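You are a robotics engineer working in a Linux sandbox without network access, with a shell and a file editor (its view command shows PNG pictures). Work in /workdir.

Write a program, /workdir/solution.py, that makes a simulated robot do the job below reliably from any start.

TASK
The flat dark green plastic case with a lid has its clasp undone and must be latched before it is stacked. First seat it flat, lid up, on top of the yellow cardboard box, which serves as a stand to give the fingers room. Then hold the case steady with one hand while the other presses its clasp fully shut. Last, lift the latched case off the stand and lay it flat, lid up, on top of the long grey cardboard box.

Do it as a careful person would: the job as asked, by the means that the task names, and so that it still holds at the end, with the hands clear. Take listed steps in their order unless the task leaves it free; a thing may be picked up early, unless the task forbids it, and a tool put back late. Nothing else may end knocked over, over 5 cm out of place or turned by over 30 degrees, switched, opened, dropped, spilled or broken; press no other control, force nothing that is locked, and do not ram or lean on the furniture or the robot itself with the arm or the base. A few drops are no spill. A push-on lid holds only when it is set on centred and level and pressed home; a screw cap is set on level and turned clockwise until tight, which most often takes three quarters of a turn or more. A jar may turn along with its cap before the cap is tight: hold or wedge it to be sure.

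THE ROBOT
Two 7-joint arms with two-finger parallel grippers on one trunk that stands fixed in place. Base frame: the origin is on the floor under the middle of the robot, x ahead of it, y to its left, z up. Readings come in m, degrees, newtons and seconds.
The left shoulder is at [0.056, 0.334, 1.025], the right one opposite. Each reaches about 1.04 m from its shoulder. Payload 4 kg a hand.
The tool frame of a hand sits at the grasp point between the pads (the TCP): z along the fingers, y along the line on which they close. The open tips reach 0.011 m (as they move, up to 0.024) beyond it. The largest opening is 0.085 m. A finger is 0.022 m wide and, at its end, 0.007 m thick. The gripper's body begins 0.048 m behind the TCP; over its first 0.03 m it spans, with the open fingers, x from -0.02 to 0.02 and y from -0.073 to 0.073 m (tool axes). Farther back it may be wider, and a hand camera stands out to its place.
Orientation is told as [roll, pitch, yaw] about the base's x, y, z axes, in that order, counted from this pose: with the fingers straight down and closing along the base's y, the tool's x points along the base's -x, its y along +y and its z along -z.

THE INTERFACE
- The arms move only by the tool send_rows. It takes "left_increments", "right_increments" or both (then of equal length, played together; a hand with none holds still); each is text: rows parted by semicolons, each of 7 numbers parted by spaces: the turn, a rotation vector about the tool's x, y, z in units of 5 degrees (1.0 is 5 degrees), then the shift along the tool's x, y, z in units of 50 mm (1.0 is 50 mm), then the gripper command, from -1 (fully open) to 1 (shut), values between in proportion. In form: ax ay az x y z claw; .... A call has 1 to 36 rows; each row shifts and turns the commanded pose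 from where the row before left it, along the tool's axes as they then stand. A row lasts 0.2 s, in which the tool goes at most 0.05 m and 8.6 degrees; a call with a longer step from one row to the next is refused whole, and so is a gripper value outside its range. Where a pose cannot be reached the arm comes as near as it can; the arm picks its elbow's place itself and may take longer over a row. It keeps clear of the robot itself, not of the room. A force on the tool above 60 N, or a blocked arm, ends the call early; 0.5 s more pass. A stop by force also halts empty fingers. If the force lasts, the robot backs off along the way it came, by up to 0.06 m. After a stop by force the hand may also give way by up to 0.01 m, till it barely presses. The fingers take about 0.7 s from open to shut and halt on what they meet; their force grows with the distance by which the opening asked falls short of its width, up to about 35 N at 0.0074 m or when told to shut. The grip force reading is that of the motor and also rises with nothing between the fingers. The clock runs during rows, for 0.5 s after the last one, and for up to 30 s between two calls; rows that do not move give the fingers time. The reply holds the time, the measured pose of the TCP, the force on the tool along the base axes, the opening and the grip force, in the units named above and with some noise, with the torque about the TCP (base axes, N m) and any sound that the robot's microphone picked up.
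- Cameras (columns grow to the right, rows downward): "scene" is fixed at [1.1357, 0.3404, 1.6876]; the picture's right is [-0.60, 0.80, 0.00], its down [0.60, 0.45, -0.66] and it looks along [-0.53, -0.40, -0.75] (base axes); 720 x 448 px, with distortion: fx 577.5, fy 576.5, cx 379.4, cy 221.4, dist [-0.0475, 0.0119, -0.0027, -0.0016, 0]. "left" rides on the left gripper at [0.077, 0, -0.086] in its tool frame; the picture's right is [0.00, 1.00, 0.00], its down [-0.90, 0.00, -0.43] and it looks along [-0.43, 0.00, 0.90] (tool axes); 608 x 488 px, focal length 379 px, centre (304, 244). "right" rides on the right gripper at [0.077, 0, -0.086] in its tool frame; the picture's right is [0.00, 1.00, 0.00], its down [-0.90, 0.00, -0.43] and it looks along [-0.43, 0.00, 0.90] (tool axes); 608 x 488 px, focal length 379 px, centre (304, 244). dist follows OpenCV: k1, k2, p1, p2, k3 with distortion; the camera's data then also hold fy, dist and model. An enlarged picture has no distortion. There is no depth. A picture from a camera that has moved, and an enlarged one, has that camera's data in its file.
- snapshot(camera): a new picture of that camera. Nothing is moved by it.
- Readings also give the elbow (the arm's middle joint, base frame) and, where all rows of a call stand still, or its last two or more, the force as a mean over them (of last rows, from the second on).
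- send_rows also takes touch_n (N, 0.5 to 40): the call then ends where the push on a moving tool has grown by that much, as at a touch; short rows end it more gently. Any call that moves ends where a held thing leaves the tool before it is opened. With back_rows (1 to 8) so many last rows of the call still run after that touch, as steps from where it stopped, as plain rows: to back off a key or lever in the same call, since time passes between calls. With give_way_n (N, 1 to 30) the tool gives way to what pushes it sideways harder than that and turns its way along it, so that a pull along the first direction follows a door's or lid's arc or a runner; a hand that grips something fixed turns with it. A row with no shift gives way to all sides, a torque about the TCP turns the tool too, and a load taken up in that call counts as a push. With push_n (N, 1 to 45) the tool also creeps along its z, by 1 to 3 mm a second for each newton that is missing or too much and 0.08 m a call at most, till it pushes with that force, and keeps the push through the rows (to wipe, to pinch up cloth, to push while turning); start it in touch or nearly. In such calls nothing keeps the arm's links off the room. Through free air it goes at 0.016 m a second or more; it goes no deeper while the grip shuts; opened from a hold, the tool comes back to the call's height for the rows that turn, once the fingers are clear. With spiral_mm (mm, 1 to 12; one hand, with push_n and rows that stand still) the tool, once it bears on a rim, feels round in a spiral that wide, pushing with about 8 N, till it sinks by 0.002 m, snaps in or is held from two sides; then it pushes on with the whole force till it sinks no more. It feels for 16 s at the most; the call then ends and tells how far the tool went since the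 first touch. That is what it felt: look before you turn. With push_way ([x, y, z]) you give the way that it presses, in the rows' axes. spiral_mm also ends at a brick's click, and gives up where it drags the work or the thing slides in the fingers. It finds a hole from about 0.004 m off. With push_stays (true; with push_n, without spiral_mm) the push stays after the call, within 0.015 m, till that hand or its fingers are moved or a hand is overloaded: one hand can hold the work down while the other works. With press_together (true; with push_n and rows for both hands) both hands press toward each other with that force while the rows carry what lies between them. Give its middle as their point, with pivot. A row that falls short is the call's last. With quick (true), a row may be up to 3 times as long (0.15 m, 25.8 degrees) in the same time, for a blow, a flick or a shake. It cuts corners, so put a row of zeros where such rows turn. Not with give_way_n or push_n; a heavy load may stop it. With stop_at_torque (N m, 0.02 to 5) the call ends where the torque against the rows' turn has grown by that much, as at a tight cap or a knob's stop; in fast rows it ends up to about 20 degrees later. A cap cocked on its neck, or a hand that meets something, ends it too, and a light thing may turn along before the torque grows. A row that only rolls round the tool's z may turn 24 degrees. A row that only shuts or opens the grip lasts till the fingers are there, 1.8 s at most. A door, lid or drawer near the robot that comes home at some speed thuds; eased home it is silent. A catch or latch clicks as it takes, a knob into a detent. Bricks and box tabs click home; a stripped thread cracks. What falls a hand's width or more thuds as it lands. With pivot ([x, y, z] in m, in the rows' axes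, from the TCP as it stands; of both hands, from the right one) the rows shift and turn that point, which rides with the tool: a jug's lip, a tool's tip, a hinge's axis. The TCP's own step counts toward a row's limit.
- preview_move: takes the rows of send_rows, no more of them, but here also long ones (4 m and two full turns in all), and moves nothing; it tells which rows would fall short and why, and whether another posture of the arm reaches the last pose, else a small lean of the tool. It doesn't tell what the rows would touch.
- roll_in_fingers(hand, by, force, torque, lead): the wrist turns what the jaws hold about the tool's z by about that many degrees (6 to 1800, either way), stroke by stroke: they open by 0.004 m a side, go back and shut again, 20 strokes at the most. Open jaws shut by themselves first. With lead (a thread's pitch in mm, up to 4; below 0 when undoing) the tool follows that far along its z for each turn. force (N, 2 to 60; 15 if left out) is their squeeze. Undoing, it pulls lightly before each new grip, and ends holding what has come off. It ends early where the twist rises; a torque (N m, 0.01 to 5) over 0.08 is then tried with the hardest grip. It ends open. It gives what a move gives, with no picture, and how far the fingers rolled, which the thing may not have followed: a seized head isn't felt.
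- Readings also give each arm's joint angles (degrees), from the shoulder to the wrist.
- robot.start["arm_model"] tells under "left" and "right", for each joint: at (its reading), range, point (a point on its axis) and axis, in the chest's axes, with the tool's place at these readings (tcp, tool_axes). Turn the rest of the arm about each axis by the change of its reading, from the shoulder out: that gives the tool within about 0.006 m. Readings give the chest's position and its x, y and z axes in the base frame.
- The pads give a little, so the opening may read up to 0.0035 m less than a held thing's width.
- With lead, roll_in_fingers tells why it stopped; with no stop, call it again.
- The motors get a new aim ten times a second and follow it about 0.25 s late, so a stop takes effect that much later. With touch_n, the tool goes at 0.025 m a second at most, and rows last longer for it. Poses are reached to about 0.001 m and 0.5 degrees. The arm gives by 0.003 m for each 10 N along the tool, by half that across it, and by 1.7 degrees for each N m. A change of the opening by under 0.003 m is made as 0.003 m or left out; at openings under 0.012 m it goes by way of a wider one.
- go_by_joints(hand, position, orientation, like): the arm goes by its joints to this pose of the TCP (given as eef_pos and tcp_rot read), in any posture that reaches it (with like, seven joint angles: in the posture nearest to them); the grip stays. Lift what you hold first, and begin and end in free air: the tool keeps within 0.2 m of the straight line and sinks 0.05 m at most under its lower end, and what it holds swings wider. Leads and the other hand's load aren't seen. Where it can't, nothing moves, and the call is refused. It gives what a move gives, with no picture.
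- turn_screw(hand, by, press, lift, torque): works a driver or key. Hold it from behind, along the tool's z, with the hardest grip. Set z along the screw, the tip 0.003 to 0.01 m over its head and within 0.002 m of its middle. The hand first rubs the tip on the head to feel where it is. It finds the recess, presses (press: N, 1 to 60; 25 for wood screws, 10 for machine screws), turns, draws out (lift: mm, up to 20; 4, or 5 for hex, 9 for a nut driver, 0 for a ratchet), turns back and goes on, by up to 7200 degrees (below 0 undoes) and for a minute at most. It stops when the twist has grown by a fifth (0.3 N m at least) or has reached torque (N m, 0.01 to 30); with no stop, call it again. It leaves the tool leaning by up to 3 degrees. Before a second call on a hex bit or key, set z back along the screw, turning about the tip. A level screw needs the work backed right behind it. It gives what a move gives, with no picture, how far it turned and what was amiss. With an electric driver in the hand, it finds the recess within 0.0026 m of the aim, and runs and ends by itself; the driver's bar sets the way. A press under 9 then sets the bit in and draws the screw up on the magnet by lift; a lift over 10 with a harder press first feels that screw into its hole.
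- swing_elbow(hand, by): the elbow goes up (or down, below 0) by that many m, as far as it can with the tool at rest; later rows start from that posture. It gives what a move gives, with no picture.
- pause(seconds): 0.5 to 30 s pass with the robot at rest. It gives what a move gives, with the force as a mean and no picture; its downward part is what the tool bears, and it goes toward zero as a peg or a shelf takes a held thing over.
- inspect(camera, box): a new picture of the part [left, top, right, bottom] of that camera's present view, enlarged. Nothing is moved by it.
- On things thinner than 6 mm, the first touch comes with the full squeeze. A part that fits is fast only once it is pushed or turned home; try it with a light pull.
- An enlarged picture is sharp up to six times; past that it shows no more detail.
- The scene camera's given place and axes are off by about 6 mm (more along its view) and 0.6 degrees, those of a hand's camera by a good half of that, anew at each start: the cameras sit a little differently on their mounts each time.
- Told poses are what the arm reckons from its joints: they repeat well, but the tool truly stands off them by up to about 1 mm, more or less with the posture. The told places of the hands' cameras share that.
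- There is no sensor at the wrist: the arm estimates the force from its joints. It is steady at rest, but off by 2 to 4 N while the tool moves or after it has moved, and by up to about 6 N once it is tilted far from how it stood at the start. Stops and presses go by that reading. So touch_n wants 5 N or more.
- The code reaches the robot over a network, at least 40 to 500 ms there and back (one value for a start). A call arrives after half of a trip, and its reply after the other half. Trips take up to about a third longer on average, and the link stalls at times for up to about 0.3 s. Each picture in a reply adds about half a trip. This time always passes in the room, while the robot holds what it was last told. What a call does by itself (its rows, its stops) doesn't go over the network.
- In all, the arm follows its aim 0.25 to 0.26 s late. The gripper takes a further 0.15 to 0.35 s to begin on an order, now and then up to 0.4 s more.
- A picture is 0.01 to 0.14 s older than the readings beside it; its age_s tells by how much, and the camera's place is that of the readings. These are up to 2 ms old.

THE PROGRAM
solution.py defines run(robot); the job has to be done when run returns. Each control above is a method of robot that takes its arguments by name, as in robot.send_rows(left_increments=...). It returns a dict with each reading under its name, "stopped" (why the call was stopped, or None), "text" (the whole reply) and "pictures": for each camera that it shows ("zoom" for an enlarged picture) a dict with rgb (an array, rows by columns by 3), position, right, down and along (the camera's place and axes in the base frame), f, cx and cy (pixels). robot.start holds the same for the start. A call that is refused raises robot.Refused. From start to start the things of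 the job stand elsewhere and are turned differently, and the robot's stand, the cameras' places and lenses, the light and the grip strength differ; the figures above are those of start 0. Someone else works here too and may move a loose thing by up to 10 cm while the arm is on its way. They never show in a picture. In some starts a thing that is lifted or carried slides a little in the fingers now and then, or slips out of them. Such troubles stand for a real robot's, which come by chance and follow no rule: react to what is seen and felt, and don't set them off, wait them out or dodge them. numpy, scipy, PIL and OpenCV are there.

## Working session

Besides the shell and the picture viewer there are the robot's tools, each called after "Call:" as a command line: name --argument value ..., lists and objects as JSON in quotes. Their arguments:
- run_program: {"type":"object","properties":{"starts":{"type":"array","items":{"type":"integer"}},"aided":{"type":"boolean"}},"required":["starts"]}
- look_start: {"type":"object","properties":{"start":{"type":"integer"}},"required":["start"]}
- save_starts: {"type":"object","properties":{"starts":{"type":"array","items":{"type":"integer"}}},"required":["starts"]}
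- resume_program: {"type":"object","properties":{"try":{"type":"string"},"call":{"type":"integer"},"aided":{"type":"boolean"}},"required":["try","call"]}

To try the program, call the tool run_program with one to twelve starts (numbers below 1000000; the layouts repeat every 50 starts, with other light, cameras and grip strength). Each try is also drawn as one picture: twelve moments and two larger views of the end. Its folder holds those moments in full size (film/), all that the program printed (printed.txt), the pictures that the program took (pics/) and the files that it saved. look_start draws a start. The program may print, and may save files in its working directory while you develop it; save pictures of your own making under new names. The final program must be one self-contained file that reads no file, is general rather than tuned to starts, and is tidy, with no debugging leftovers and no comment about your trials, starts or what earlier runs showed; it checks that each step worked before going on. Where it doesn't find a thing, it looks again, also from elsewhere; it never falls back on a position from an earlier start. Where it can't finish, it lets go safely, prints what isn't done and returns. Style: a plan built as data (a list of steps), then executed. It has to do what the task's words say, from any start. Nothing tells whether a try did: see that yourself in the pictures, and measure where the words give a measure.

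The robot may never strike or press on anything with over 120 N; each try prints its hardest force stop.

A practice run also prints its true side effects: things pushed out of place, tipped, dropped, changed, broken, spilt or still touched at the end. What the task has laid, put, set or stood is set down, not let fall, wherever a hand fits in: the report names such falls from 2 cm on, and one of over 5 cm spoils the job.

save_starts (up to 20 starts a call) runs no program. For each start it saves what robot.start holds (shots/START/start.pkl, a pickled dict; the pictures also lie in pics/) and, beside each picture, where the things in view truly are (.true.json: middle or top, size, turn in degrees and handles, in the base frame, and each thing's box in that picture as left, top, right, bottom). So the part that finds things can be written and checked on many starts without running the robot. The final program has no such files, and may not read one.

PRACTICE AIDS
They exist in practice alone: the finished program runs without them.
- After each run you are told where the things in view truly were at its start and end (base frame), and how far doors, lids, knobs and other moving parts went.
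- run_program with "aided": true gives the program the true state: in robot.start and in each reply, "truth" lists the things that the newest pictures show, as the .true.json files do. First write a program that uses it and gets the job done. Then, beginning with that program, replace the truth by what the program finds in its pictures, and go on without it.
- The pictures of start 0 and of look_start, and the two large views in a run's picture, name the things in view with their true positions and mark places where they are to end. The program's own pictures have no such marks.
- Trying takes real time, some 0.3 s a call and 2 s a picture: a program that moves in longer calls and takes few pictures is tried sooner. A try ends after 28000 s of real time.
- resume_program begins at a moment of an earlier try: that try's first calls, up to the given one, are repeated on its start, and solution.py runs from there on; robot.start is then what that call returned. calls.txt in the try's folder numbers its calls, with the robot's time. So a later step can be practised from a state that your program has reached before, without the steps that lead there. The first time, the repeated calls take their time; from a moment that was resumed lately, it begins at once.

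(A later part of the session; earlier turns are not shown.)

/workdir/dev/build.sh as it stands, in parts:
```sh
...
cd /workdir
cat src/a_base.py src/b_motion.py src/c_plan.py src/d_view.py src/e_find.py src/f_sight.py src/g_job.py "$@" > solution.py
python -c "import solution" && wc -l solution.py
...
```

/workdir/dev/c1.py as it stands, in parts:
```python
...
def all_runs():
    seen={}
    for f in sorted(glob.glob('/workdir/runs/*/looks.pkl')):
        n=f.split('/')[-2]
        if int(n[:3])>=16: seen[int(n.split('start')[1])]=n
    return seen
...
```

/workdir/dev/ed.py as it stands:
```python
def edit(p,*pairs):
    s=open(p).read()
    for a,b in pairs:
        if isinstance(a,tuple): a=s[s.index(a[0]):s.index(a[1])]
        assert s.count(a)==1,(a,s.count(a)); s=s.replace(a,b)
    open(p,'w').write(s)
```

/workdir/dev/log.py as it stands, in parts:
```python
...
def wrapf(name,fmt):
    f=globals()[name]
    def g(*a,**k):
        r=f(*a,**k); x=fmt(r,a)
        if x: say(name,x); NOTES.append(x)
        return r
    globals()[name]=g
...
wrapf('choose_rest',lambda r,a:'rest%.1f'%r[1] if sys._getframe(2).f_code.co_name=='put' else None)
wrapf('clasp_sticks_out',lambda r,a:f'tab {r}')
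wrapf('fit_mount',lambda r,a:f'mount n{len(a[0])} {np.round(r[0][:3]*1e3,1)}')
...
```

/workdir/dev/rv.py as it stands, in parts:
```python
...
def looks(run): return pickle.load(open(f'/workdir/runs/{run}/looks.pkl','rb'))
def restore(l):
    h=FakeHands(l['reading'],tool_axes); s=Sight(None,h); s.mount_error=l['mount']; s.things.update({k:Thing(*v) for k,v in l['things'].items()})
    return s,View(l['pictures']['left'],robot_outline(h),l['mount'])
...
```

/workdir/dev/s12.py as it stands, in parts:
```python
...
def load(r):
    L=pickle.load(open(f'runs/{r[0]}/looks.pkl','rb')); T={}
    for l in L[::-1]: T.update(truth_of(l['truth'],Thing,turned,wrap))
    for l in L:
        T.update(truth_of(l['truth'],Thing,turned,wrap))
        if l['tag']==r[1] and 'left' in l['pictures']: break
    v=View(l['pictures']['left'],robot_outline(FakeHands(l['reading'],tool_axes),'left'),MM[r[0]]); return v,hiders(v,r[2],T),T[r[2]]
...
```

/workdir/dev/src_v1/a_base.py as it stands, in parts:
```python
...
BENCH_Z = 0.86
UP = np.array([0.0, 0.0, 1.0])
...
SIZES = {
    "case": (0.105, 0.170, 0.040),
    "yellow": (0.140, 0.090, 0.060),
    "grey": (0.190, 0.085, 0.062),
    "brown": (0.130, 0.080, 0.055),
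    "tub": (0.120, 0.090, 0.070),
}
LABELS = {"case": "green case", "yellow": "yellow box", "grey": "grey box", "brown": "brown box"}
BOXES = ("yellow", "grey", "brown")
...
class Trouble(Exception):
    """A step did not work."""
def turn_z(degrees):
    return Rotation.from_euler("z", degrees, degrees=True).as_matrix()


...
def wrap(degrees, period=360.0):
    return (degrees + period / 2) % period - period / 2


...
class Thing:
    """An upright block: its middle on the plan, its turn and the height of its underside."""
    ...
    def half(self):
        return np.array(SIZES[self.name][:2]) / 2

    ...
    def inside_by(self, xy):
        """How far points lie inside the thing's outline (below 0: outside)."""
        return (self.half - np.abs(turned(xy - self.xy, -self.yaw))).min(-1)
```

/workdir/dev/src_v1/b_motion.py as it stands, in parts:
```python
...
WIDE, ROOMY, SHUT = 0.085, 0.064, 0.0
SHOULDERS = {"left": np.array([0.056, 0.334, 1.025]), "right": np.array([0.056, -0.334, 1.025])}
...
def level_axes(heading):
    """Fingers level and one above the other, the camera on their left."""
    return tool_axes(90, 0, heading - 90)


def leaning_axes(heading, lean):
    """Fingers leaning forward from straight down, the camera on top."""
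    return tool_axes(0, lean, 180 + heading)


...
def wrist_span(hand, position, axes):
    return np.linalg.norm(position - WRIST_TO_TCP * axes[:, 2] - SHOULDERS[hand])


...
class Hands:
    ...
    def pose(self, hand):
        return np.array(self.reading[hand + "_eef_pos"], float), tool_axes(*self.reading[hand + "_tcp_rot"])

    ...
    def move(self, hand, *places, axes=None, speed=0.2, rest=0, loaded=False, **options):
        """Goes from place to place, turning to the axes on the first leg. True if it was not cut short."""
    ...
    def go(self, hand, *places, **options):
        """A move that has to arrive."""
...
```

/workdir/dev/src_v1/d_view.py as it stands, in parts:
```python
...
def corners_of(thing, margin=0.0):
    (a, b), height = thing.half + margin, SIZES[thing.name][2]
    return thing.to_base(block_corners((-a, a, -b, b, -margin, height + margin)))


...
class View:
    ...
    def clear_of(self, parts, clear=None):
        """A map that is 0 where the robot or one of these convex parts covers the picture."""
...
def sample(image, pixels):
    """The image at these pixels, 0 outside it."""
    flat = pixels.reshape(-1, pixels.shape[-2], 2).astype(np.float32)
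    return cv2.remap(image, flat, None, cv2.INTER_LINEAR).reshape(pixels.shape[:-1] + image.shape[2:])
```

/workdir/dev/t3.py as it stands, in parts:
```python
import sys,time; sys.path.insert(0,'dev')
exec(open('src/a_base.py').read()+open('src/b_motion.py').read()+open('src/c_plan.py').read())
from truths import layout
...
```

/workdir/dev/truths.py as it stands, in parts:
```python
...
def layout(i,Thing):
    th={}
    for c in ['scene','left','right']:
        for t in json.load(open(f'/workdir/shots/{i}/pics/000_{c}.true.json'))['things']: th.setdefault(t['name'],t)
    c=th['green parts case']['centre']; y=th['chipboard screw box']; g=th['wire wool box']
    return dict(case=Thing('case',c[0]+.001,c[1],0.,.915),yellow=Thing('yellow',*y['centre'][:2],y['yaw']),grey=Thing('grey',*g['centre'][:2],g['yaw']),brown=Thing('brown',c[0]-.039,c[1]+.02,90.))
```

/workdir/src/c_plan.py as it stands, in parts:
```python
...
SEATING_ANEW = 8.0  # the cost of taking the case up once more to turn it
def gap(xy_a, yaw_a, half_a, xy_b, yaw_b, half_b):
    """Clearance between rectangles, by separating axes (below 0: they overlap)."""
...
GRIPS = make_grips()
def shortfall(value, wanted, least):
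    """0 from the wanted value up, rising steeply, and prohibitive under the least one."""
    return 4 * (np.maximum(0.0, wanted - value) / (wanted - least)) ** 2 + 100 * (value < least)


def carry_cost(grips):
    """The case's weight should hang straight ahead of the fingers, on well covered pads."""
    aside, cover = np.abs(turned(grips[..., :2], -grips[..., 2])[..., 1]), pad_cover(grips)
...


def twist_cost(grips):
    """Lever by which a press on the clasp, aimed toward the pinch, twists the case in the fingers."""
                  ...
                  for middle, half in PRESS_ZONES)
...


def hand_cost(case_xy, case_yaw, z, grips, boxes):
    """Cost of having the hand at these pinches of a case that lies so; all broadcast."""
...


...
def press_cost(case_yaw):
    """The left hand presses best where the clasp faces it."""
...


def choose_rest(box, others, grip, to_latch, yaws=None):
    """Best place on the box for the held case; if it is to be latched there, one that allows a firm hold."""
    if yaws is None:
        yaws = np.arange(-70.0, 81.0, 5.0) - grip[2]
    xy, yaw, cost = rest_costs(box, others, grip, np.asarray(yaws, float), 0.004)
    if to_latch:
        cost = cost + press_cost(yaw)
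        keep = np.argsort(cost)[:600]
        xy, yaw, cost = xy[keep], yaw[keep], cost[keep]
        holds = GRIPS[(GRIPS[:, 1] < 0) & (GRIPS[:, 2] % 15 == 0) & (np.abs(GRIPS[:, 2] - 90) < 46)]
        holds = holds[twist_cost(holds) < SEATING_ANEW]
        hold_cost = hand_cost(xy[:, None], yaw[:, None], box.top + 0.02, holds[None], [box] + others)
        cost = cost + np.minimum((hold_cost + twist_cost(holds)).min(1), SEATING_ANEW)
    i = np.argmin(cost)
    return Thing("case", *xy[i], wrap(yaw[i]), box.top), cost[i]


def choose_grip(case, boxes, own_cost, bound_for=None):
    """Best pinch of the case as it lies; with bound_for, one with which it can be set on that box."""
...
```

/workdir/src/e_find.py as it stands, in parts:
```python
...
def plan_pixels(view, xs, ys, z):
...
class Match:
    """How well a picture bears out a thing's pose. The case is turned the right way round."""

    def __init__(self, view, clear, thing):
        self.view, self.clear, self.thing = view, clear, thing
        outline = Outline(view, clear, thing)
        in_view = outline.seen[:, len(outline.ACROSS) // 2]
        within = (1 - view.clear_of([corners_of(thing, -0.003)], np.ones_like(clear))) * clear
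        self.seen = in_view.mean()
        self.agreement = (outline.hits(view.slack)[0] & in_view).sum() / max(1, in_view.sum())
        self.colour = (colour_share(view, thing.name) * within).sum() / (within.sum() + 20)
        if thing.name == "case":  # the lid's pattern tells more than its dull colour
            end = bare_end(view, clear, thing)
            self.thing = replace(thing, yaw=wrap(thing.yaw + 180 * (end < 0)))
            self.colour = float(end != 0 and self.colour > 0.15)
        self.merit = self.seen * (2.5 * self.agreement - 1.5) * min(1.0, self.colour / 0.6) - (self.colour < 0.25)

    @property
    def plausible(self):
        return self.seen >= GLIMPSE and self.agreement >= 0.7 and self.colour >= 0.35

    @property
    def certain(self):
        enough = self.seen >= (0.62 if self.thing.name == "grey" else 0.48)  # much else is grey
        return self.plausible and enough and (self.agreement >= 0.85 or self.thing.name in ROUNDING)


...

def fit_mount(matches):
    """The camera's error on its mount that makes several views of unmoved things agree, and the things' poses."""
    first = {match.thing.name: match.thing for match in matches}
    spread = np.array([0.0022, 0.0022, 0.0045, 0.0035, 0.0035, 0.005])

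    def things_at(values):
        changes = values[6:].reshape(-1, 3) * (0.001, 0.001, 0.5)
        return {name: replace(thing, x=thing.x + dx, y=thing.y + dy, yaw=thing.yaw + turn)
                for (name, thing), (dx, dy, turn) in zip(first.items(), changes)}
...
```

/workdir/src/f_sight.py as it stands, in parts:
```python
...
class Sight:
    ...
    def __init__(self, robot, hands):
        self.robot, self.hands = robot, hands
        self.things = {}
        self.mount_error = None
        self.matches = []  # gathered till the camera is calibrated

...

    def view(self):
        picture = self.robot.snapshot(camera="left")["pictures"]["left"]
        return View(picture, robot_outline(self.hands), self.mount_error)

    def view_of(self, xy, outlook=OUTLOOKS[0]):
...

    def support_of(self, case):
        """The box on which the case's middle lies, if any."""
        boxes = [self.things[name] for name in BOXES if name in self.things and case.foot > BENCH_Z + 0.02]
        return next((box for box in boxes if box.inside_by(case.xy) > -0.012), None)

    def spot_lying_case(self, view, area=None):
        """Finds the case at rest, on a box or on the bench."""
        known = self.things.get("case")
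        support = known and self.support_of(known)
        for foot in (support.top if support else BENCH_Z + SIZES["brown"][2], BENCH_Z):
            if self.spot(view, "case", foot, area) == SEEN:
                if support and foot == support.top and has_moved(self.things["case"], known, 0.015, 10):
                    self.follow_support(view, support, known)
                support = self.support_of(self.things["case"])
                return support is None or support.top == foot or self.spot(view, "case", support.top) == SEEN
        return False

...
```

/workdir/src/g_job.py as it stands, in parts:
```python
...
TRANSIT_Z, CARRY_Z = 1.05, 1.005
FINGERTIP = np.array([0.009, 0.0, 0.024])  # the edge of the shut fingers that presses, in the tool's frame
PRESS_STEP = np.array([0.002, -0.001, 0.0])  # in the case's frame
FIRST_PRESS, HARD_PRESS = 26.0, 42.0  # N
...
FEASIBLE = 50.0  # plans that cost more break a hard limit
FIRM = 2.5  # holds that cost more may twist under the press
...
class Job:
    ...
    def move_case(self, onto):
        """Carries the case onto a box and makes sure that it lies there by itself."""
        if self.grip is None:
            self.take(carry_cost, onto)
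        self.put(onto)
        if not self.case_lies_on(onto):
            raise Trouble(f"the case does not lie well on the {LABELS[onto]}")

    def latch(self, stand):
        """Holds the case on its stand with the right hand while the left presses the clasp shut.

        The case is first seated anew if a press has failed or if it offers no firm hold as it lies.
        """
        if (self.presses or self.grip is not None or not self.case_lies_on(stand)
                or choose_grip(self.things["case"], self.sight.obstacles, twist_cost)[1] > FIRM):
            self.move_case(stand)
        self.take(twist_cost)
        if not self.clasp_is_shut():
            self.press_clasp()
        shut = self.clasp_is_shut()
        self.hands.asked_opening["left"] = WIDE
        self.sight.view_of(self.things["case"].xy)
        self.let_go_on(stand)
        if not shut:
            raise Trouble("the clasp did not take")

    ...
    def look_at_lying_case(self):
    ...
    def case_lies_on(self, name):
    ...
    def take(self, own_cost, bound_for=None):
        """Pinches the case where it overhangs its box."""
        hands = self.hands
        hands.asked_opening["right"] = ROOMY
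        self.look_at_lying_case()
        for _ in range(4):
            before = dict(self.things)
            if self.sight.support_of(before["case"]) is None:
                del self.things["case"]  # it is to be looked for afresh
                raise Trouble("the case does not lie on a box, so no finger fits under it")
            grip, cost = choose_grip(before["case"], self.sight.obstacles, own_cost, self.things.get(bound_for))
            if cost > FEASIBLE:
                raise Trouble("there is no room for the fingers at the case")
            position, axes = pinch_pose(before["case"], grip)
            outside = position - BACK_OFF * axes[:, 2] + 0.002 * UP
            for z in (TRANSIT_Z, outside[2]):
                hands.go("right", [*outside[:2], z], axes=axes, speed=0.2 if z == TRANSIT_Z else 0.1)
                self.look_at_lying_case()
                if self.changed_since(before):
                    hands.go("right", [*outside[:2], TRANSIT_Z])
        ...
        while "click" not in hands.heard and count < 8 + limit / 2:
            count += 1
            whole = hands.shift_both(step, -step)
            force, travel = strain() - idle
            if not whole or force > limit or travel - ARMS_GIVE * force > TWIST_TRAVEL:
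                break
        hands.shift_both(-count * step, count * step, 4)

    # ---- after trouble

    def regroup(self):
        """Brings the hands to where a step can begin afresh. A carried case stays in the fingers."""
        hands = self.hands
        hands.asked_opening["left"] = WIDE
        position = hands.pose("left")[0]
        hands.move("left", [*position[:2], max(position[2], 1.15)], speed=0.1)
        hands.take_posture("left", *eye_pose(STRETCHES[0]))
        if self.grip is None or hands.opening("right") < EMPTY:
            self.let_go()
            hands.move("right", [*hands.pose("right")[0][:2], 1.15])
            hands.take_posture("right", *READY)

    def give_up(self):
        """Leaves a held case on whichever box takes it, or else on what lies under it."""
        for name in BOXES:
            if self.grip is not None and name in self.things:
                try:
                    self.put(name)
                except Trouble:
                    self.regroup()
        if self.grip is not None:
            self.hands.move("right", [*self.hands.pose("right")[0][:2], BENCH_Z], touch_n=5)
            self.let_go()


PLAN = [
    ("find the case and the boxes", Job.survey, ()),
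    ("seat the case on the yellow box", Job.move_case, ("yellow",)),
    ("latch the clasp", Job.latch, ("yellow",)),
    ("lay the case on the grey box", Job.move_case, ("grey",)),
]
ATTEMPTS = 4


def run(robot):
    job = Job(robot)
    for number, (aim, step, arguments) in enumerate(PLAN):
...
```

View /workdir/shots/5/pics/000_right.png

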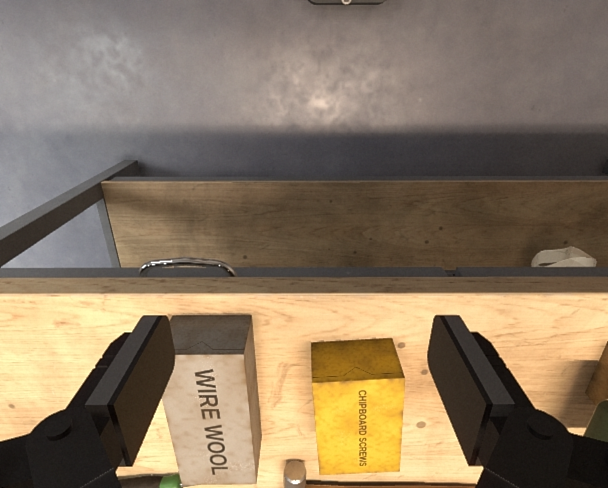

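```bash
cd /workdir && cp -r src dev/src_v2 && python - <<'E'
import sys; sys.path.insert(0,'dev')
from ed import edit
edit('src/a_base.py',
 ('''    "tub": (0.120, 0.090, 0.070),\n''','''    "tub": (0.120, 0.090, 0.070),\n    "bench": (1.0, 4.0, BENCH_Z),  # only its front edge matters\n'''))
edit('src/e_find.py',
 ("def fit_mount(",'''def find_bench(view, clear):
    """The bench, by its front edge: the long straight line at which the picture turns to the colour of wood."""
    xs = np.arange(0.45, 0.72, 0.001)
    pixels = plan_pixels(view, xs, np.arange(-0.6, 0.5, 0.005), BENCH_Z)
    wood, seen = np.clip(sample(view.tones[..., 2], pixels), -0.5, 0.0), sample(clear, pixels) > 0.99
    rise = ((wood[4:] - wood[:-4]) * (seen[4:] & seen[:-4])).sum(1)
    if rise.max() < 3:
        raise Trouble("the bench's edge was not found")
    return Thing("bench", xs[np.argmax(rise) + 2] + SIZES["bench"][0] / 2, 0.0, 0.0, 0.0)


def fit_mount('''))
edit('src/c_plan.py',
 ("""        cost = cost + press_cost(yaw)
        keep = np.argsort(cost)[:600]
""","""        anew = SEATING_ANEW + np.abs(wrap(yaw + 50)) / 45
        keep = np.argsort(cost + np.minimum(press_cost(yaw), anew))[:600]
"""),
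 ("xy, yaw, cost = xy[keep], yaw[keep], cost[keep]","xy, yaw, cost, anew = xy[keep], yaw[keep], cost[keep], anew[keep]"),
 ("np.minimum((hold_cost + twist_cost(holds)).min(1), SEATING_ANEW)","np.minimum(press_cost(yaw) + (hold_cost + twist_cost(holds)).min(1), anew)"))
open('src/c_plan.py','a').write('''

def choose_slide(case, boxes, bench):
    """Best place at the bench's edge to which the case can be slid, straight and past the boxes, to be pinched there."""
    inside, y, turn = np.meshgrid([0.020, 0.028, 0.036], np.arange(-0.12, 0.121, 0.012), np.arange(-90, 91, 7.5))
    xy, turn = np.stack([bench.x - bench.half[0] + inside.ravel(), case.y + y.ravel()], -1), turn.ravel()
    room = np.min([gap(case.xy + share * (xy - case.xy), case.yaw + share * turn, case.half, box.xy, box.yaw, box.half)
                   for box in boxes for share in np.linspace(0.2, 1, 9)], axis=0)
    cost = (shortfall(room, 0.008, -0.02) + shortfall(bench.inside_by(xy), 0.036, 0.010)
            + ((xy[:, 1] - case.y) / 0.15) ** 2 + (turn / 75) ** 2)
    keep = np.argsort(cost)[:800]
    xy, yaw, cost = xy[keep], case.yaw + turn[keep], cost[keep]
    grips = GRIPS[(GRIPS[:, 2] % 15 == 0) & (carry_cost(GRIPS) < 1)][::3]
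    grip_cost = hand_cost(xy[:, None], yaw[:, None], BENCH_Z + 0.02, grips[None], boxes + [bench]) + carry_cost(grips)
    i = np.argmin(cost + grip_cost.min(1))
    return Thing("case", *xy[i], wrap(yaw[i])), cost[i] + grip_cost[i].min()
''')
edit('src/f_sight.py',
 ('''        self.mount_error = None
''','''        self.bench = None  # found only if the case comes to lie on it
        self.mount_error = None
'''),
 ('''    def view(self):''','''    @property
    def round_the_case(self):
        """What a finger that goes under the lying case has to keep clear of."""
        return self.obstacles + ([self.bench] if self.things["case"].foot == BENCH_Z else [])

    def view(self):'''),
 ('''        for foot in (support.top if support else BENCH_Z + SIZES["brown"][2], BENCH_Z):
''','''        feet = [support.top if support else BENCH_Z + SIZES["brown"][2], BENCH_Z]
        for foot in feet[::-1] if known and known.foot == BENCH_Z else feet:
'''),
 ('''    def support_of(self''','''    def spot_bench(self, view):
        self.bench = find_bench(view, view.clear_of([corners_of(thing, 0.004) for thing in self.things.values()]))

    def support_of(self'''))
edit('src/g_job.py',
 ('''        if self.grip is None:
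            self.take(carry_cost, onto)
''','''        if self.grip is None:
            if self.look_at_lying_case().foot == BENCH_Z:
                self.bring_to_edge()
            self.take(carry_cost, onto)
'''),
 ('''        if (self.presses or self.grip is not None or not self.case_lies_on(stand)
                or choose_grip(self.things["case"], self.sight.obstacles, twist_cost)[1] > FIRM):
            self.move_case(stand)
''','''        def cost():
            case = self.things["case"]
            return press_cost(case.yaw) + choose_grip(case, self.sight.obstacles, twist_cost)[1]

        if self.presses or self.grip is not None or not self.case_lies_on(stand) or cost() > FIRM:
            self.move_case(stand)
            if cost() > FEASIBLE:
                raise Trouble("there is no room to hold the case and press its clasp")
'''),
 ('''        """Pinches the case where it overhangs its box."""
        hands = self.hands
        hands.asked_opening["right"] = ROOMY
        self.look_at_lying_case()
''','''        """Pinches the case, which has just been seen, where it overhangs what it lies on."""
        hands = self.hands
        hands.asked_opening["right"] = ROOMY
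'''),
 ('''            if self.sight.support_of(before["case"]) is None:
                del self.things["case"]  # it is to be looked for afresh
                raise Trouble("the case does not lie on a box, so no finger fits under it")
            grip, cost = choose_grip(before["case"], self.sight.obstacles, own_cost, self.things.get(bound_for))
''','''            if not self.sight.support_of(before["case"]) and (before["case"].foot > BENCH_Z or not self.sight.bench):
                del self.things["case"]  # it is to be looked for afresh
                raise Trouble("what the case lies on was not seen")
            grip, cost = choose_grip(before["case"], self.sight.round_the_case, own_cost, self.things.get(bound_for))
'''),
 ('''    # ---- after trouble

''','''    # ---- after trouble

    def bring_to_edge(self):
        """No finger fits under a case that lies on the bench, till it overhangs the bench's edge."""
        self.sight.spot_bench(self.sight.view_of(self.things["case"].xy))
        for _ in range(3):
            case = self.things["case"]
            if choose_grip(case, self.sight.round_the_case, carry_cost)[1] < FIRM:
                break
            goal, cost = choose_slide(case, self.sight.obstacles, self.sight.bench)
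            if cost > FEASIBLE:
                raise Trouble("the case is hemmed in on the bench")
            self.drag(case, goal)
            self.look_at_lying_case()

    def drag(self, case, goal):
        """Slides the case with both right fingertips on its lid."""
        hands = self.hands
        hands.asked_opening["right"] = ROOMY
        way, turn = case.xy - SHOULDERS["right"][:2], wrap(goal.yaw - case.yaw)
        for lean in (15, 25, 35, 45):
            axes = leaning_axes(np.degrees(np.arctan2(way[1], way[0])) - turn / 2, lean)
            start = np.append(case.xy, case.top) - axes @ DRAG_TIP
            if wrist_span("right", start, axes) < 0.67:
                break
        end_axes = turn_z(turn) @ axes
        end = np.append(goal.xy, goal.top) - end_axes @ DRAG_TIP
        hands.go("right", [*start[:2], TRANSIT_Z], axes=axes)
        hands.go("right", start + 0.025 * UP, speed=0.08)
        hands.move("right", start - 0.01 * UP, touch_n=5)
        depth = start[2] - hands.pose("right")[0][2]
        if abs(depth) > 0.008:
            raise Trouble("the lid was not felt where it was seen")
        hands.move("right", end - depth * UP, axes=end_axes, speed=0.03, push_n=10, push_way=list(-axes[2]))
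        hands.move("right", [*hands.pose("right")[0][:2], TRANSIT_Z], speed=0.08)
        hands.move("right", [*(goal.xy - [0.05, 0.12]), TRANSIT_Z + 0.05], axes=level_axes(30))

'''),
 ("PRESS_STEP =","DRAG_TIP = np.array([-0.009, 0.0, 0.017])  # likewise, between the edges of the open fingers that drag\nPRESS_STEP ="))
edit('dev/log.py',("wrapf('clasp_sticks_out'","wrapf('choose_slide',lambda r,a:'slide %s %.0f -> %s %.0f c%.1f'%(a[0].xy.round(3),a[0].yaw,r[0].xy.round(3),r[0].yaw,r[1]))\nwrapf('clasp_sticks_out'"))
E
cat > dev/c7.py <<'E'
exec(open('dev/rv.py').read())
from truths import layout
from c1 import all_runs
out=[]
for st,run in list(all_runs().items()):
    if st==7305: continue
    L=looks(run); T=layout(st%50,Thing); row=[]
    for i in (5,10,len(L)-1):
        s,v=restore(L[i]); s.spot_bench(v); row.append(s.bench.x-.5-(T['case'].x-.72))
    out.append(row)
out=np.array(out); print(np.quantile(out,[0,.1,.5,.9,1],axis=0).T)
L=looks('028_start7305'); s,v=restore(L[12]); s.spot_lying_case(v); s.spot_bench(v); print(s.bench,s.things); t=time.time()
g=choose_slide(s.things['case'],s.obstacles,s.bench); print(g,time.time()-t); print(choose_grip(g[0],s.round_the_case,carry_cost,s.things['yellow']),time.time()-t, L[12]['mount'])
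E
python dev/c7.py; python - <<'E'
import pickle
s=pickle.load(open('/workdir/shots/0/start.pkl','rb')); print([j['range'] for j in s['arm_model']['right']['joints']] if 'joints' in s['arm_model']['right'] else s['arm_model']['right'])
E
```

```text
{'at': [39.2, 12.94, -1.42, 74.75, 0.33, 92.34, 139.4], 'range': [[-175.0, 175.0], [-126.0, 126.0], [-175.0, 175.0], [2.0, 145.0], [-175.0, 175.0], [-117.0, 117.0], [-175.0, 175.0]], 'point': [[0.06, -0.33, -0.1284], [0.0634, -0.3342, 0.0], [0.1039, -0.3093, 0.205], [0.1363, -0.2747, 0.4101], [0.2903, -0.1344, 0.4186], [0.3706, -0.0654, 0.4229], [0.3705, -0.0654, 0.2554]], 'axis': [[0.0, 0.0, 1.0], [-0.6321, 0.7749, 0.0], [-0.1735, -0.1415, -0.9746], [-0.6506, 0.7594, 0.0055], [-0.759, -0.6499, -0.0404], [-0.6504, 0.7596, -0.0002], [0.0001, 0.0004, 1.0]], 'slides': [False, False, False, False, False, False, False], 'tcp': [0.3705, -0.0654, 0.1134], 'tool_axes': [[-1.0, 0.0004, 0.0001], [0.0004, 1.0, -0.0004], [-0.0001, -0.0004, -1.0]]}Traceback (most recent call last):
  File "/workdir/dev/c7.py", line 9, in <module>
    s,v=restore(L[i]); s.spot_bench(v); row.append(s.bench.x-.5-(T['case'].x-.72))
                       ~~~~~~~~~~~~^^^
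  File "<string>", line 863, in spot_bench
  File "<string>", line 725, in find_bench
Trouble: the bench's edge was not found
```

```bash
cd /workdir && ls . src dev && wc -l src/* && cat dev/build.sh && cat src/a_base.py src/b_motion.py
```

```text
.:
dev
pics
runs
shots
solution.py
src
start0

dev:
a.png
build.sh
c1.pkl
c1.py
c2.pkl
c2.py
c3.py
c4.py
c5.py
c6.py
c7.py
data.py
e1.py
e2.py
e3.py
e4.py
e5.py
ed.py
exp_droop.py
exp_stress.py
fault_deaf.py
fault_move.py
j1.py
kin.py
lib0.py
log.py
m0.png
m12.png
m18.png
m24.png
m6.png
mont.py
proj.py
r1.py
r2.py
r3.py
r4.py
r5.py
r6.py
r7.py
r8.py
r9.py
rv.py
s1.py
s10.py
s11.pkl
s11.py
s12.py
s13.py
s2.py
s3.pkl
s3.py
s4.py
s5.py
s6.pkl
s6.py
s7.py
s8.pkl
s8.py
s9.py
src_v1
src_v2
summ.py
t1.py
t2.py
t3.py
t4.py
truths.py
v_truth.py
x1.py
x2.py

src:
a_base.py
b_motion.py
c_plan.py
d_view.py
e_find.py
f_sight.py
g_job.py
   77 src/a_base.py
  159 src/b_motion.py
  177 src/c_plan.py
  104 src/d_view.py
  245 src/e_find.py
  165 src/f_sight.py
  339 src/g_job.py
 1266 total
#!/bin/sh
cd /workdir
cat src/a_base.py src/b_motion.py src/c_plan.py src/d_view.py src/e_find.py src/f_sight.py src/g_job.py "$@" > solution.py
python -c "import solution" && wc -l solution.py
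rm -rf __pycache__
"""Latch the green case on the yellow box, then stack it on the long grey box.

The case is wider than the jaws, so the right hand pinches it level, one finger
on the lid and one under an overhang. The left hand is the eye and the presser.
"""
from dataclasses import dataclass, replace

import cv2
import numpy as np
from scipy.optimize import least_squares
from scipy.spatial.transform import Rotation

# ---------------------------------------------------------------- the things

BENCH_Z = 0.86
UP = np.array([0.0, 0.0, 1.0])
# Length along the thing's own x, along its y, and height. The case's x runs from clasp to hinge.
SIZES = {
    "case": (0.105, 0.170, 0.040),
    "yellow": (0.140, 0.090, 0.060),
    "grey": (0.190, 0.085, 0.062),
    "brown": (0.130, 0.080, 0.055),
    "tub": (0.120, 0.090, 0.070),
    "bench": (1.0, 4.0, BENCH_Z),  # only its front edge matters
}
LABELS = {"case": "green case", "yellow": "yellow box", "grey": "grey box", "brown": "brown box"}
BOXES = ("yellow", "grey", "brown")
CLASP_PIVOT = np.array([-0.054, 0.0, 0.035])  # from the middle of the case's underside


class Trouble(Exception):
    """A step did not work."""


def turn_z(degrees):
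    return Rotation.from_euler("z", degrees, degrees=True).as_matrix()


def turned(xy, degrees):
    """Points [..., 2] turned about the origin; the angles broadcast."""
    c, s = np.cos(np.radians(degrees)), np.sin(np.radians(degrees))
    xy = np.asarray(xy, float)
    return np.stack([c * xy[..., 0] - s * xy[..., 1], s * xy[..., 0] + c * xy[..., 1]], -1)


def wrap(degrees, period=360.0):
    return (degrees + period / 2) % period - period / 2


@dataclass(frozen=True)
class Thing:
    """An upright block: its middle on the plan, its turn and the height of its underside."""
    name: str
    x: float
    y: float
    yaw: float
    foot: float = BENCH_Z

    @property
    def xy(self):
        return np.array([self.x, self.y])

    @property
    def half(self):
        return np.array(SIZES[self.name][:2]) / 2

    @property
    def top(self):
        return self.foot + SIZES[self.name][2]

    def to_base(self, points):
        return np.asarray(points) @ turn_z(self.yaw).T + [self.x, self.y, self.foot]

    def inside_by(self, xy):
        """How far points lie inside the thing's outline (below 0: outside)."""
        return (self.half - np.abs(turned(xy - self.xy, -self.yaw))).min(-1)


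# ---------------------------------------------------------------- moving the hands

TOOL_DOWN = np.diag([-1.0, 1.0, -1.0])
CAMERA_MOUNT = np.array([0.077, 0.0, -0.086])
CAMERA_LEAN = 25.4
WIDE, ROOMY, SHUT = 0.085, 0.064, 0.0
SHOULDERS = {"left": np.array([0.056, 0.334, 1.025]), "right": np.array([0.056, -0.334, 1.025])}
WRIST_TO_TCP = 0.31
LEAST_SPAN = 0.31  # from shoulder to wrist
ELBOW_ROOM = 0.18  # between the right elbow and the left hand
POSTURES = {"left": [-25, 16, -5, 86, -60, 72, 95], "right": [5, 10, 6, 114, 9, -34, 82]}
STILL = (np.zeros(3), np.zeros(3))


def tool_axes(roll, pitch, yaw):
    return Rotation.from_euler("xyz", [roll, pitch, yaw], degrees=True).as_matrix() @ TOOL_DOWN


def level_axes(heading):
    """Fingers level and one above the other, the camera on their left."""
    return tool_axes(90, 0, heading - 90)


def leaning_axes(heading, lean):
    """Fingers leaning forward from straight down, the camera on top."""
    return tool_axes(0, lean, 180 + heading)


def heading_of(axes):
    return np.degrees(np.arctan2(axes[1, 2], axes[0, 2]))


def wrist_span(hand, position, axes):
    return np.linalg.norm(position - WRIST_TO_TCP * axes[:, 2] - SHOULDERS[hand])


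def angle_between(axes_a, axes_b):
    return np.degrees(Rotation.from_matrix(axes_a.T @ axes_b).magnitude())


def leg_rows(hand, position, axes, end, end_axes, speed):
    """Rows for one leg: straight, eased in and out, but bent so that the wrist stays clear of the shoulder."""
    turn = Rotation.from_matrix(axes.T @ end_axes).as_rotvec()

    def poses(shares):
        all_axes = axes @ Rotation.from_rotvec(shares[:, None] * turn).as_matrix()
        places = position + shares[:, None] * (end - position)
        arm = places - WRIST_TO_TCP * all_axes[:, :, 2] - SHOULDERS[hand]
        span = np.linalg.norm(arm, axis=1)
        lack = np.maximum(0.0, min(LEAST_SPAN, span[0], span[-1]) - span)
        return places + lack[:, None] * arm * [1, 1, 0] / np.linalg.norm(arm[:, :2], axis=1, keepdims=True), all_axes

    fine = np.linspace(0, 1, 61)
    effort = np.maximum(np.linalg.norm(np.diff(poses(fine)[0], axis=0), axis=1) / (0.2 * speed),
                        np.degrees(np.linalg.norm(turn)) / 60 / min(7.5, 45 * speed)) + 1e-9
    lengths = np.ones(int(np.ceil(effort.sum() + 0.8 * (effort.sum() > 3))))
    if effort.sum() > 3:
        lengths[[0, -1]] = 0.6
    done = np.append(0, np.cumsum(lengths)) / lengths.sum()
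    places, all_axes = poses(np.interp(done, np.append(0, np.cumsum(effort)) / effort.sum(), fine))
    return [(Rotation.from_matrix(a.T @ b).as_rotvec(degrees=True), a.T @ step)
            for a, b, step in zip(all_axes, all_axes[1:], np.diff(places, axis=0))]


class Hands:
    """Turns poses in the base frame into rows, and keeps the newest readings."""

    def __init__(self, robot):
        self.robot = robot
        self.reading = robot.start
        self.aim = {hand: self.pose(hand) for hand in ("left", "right")}
        self.asked_opening = {"left": WIDE, "right": WIDE}
        self.heard = ""

    def pose(self, hand):
        return np.array(self.reading[hand + "_eef_pos"], float), tool_axes(*self.reading[hand + "_tcp_rot"])

    def opening(self, hand):
        return self.reading[hand + "_grip_width"]

    def force(self, hand):
        return np.array(self.reading[hand + "_contact_force"], float)

    def note(self, reply):
        self.reading = reply
        self.heard += " ".join(line for line in reply["text"].splitlines() if line.startswith("heard"))

    def send(self, rows, **options):
        """Plays each hand's rows of (turn in degrees, shift in m), in its tool's axes. True if none was cut short."""
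        lines = {}
        for hand, steps in rows.items():
            claw = 1 - 2 * self.asked_opening[hand] / WIDE
            lines[hand] = [" ".join(f"{v:.5f}" for v in (*turn / 5, *shift / 0.05, claw)) for turn, shift in steps]
        for first in range(0, max(map(len, lines.values())), 36):
            texts = {hand + "_increments": "; ".join(text[first:first + 36]) for hand, text in lines.items()}
            self.note(self.robot.send_rows(**texts, **options))
            if self.reading["stopped"] or "out of reach" in self.reading["text"]:
                self.aim.update({hand: self.pose(hand) for hand in rows})
                return False
        return True

    def move(self, hand, *places, axes=None, speed=0.2, rest=0, loaded=False, **options):
        """Goes from place to place, turning to the axes on the first leg. True if it was not cut short."""
        if hand == "right":
            self.make_room()
        rows = []
        for place in places:
            position, now = self.aim[hand]
            self.aim[hand] = (np.asarray(place, float), now if axes is None else axes)
            rows += leg_rows(hand, position, now, *self.aim[hand], speed)
        position, now = self.aim[hand]
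        whole = self.send({hand: rows + [STILL] * rest}, **options)
        reached, reached_axes = self.pose(hand)
        if not loaded and (np.linalg.norm(reached - position) > 0.003 or angle_between(reached_axes, now) > 1.5):
            self.aim[hand] = (reached, reached_axes)
        return whole

    def make_room(self):
        """Draws the left hand away from the right elbow, which swings ahead as the right hand sinks."""
        position, axes = self.pose("left")
        ways = position - np.linspace(0, WRIST_TO_TCP, 9)[:, None] * axes[:, 2] - self.reading["right_elbow"]
        way = min(ways, key=np.linalg.norm)
        if np.linalg.norm(way) < ELBOW_ROOM:
            level = way * [1, 1, 0] / np.linalg.norm(way[:2])
            self.move("left", position + (ELBOW_ROOM + 0.03 - np.linalg.norm(way)) * level)

    def take_posture(self, hand, position, axes):
        """Brings the arm, in free air, to this pose with its joints in the middle of their ranges."""
        turn = Rotation.from_matrix(axes @ TOOL_DOWN.T).as_euler("xyz", degrees=True)
        try:
            self.note(self.robot.go_by_joints(hand=hand, position=list(position), orientation=turn.tolist(),
                                              like=POSTURES[hand]))
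            self.aim[hand] = self.pose(hand)
        except self.robot.Refused:
            self.move(hand, position, axes=axes)

    def shift_both(self, left, right, count=1):
        """Shifts both hands at once, in so many rows, and lets them settle."""
        rows = {}
        for hand, way in (("left", left), ("right", right)):
            position, axes = self.aim[hand]
            self.aim[hand] = (position + way, axes)
            rows[hand] = [(np.zeros(3), axes.T @ way / count)] * count + [STILL] * 2
        return self.send(rows)

    def go(self, hand, *places, **options):
        """A move that has to arrive."""
        self.move(hand, *places, **options)
        if np.linalg.norm(self.pose(hand)[0] - places[-1]) > 0.003 and not self.reading["stopped"]:
            self.move(hand, places[-1], **options)
        short = np.linalg.norm(self.pose(hand)[0] - places[-1])
        if short > 0.005 or (options.get("axes") is not None and angle_between(self.pose(hand)[1], options["axes"]) > 3):
            raise Trouble(f"the {hand} hand stopped {short * 1000:.0f} mm short ({self.reading['stopped'] or 'out of reach'})")

    def set_opening(self, hand, opening):
        self.asked_opening[hand] = opening
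        self.send({hand: [STILL] * 2})
```

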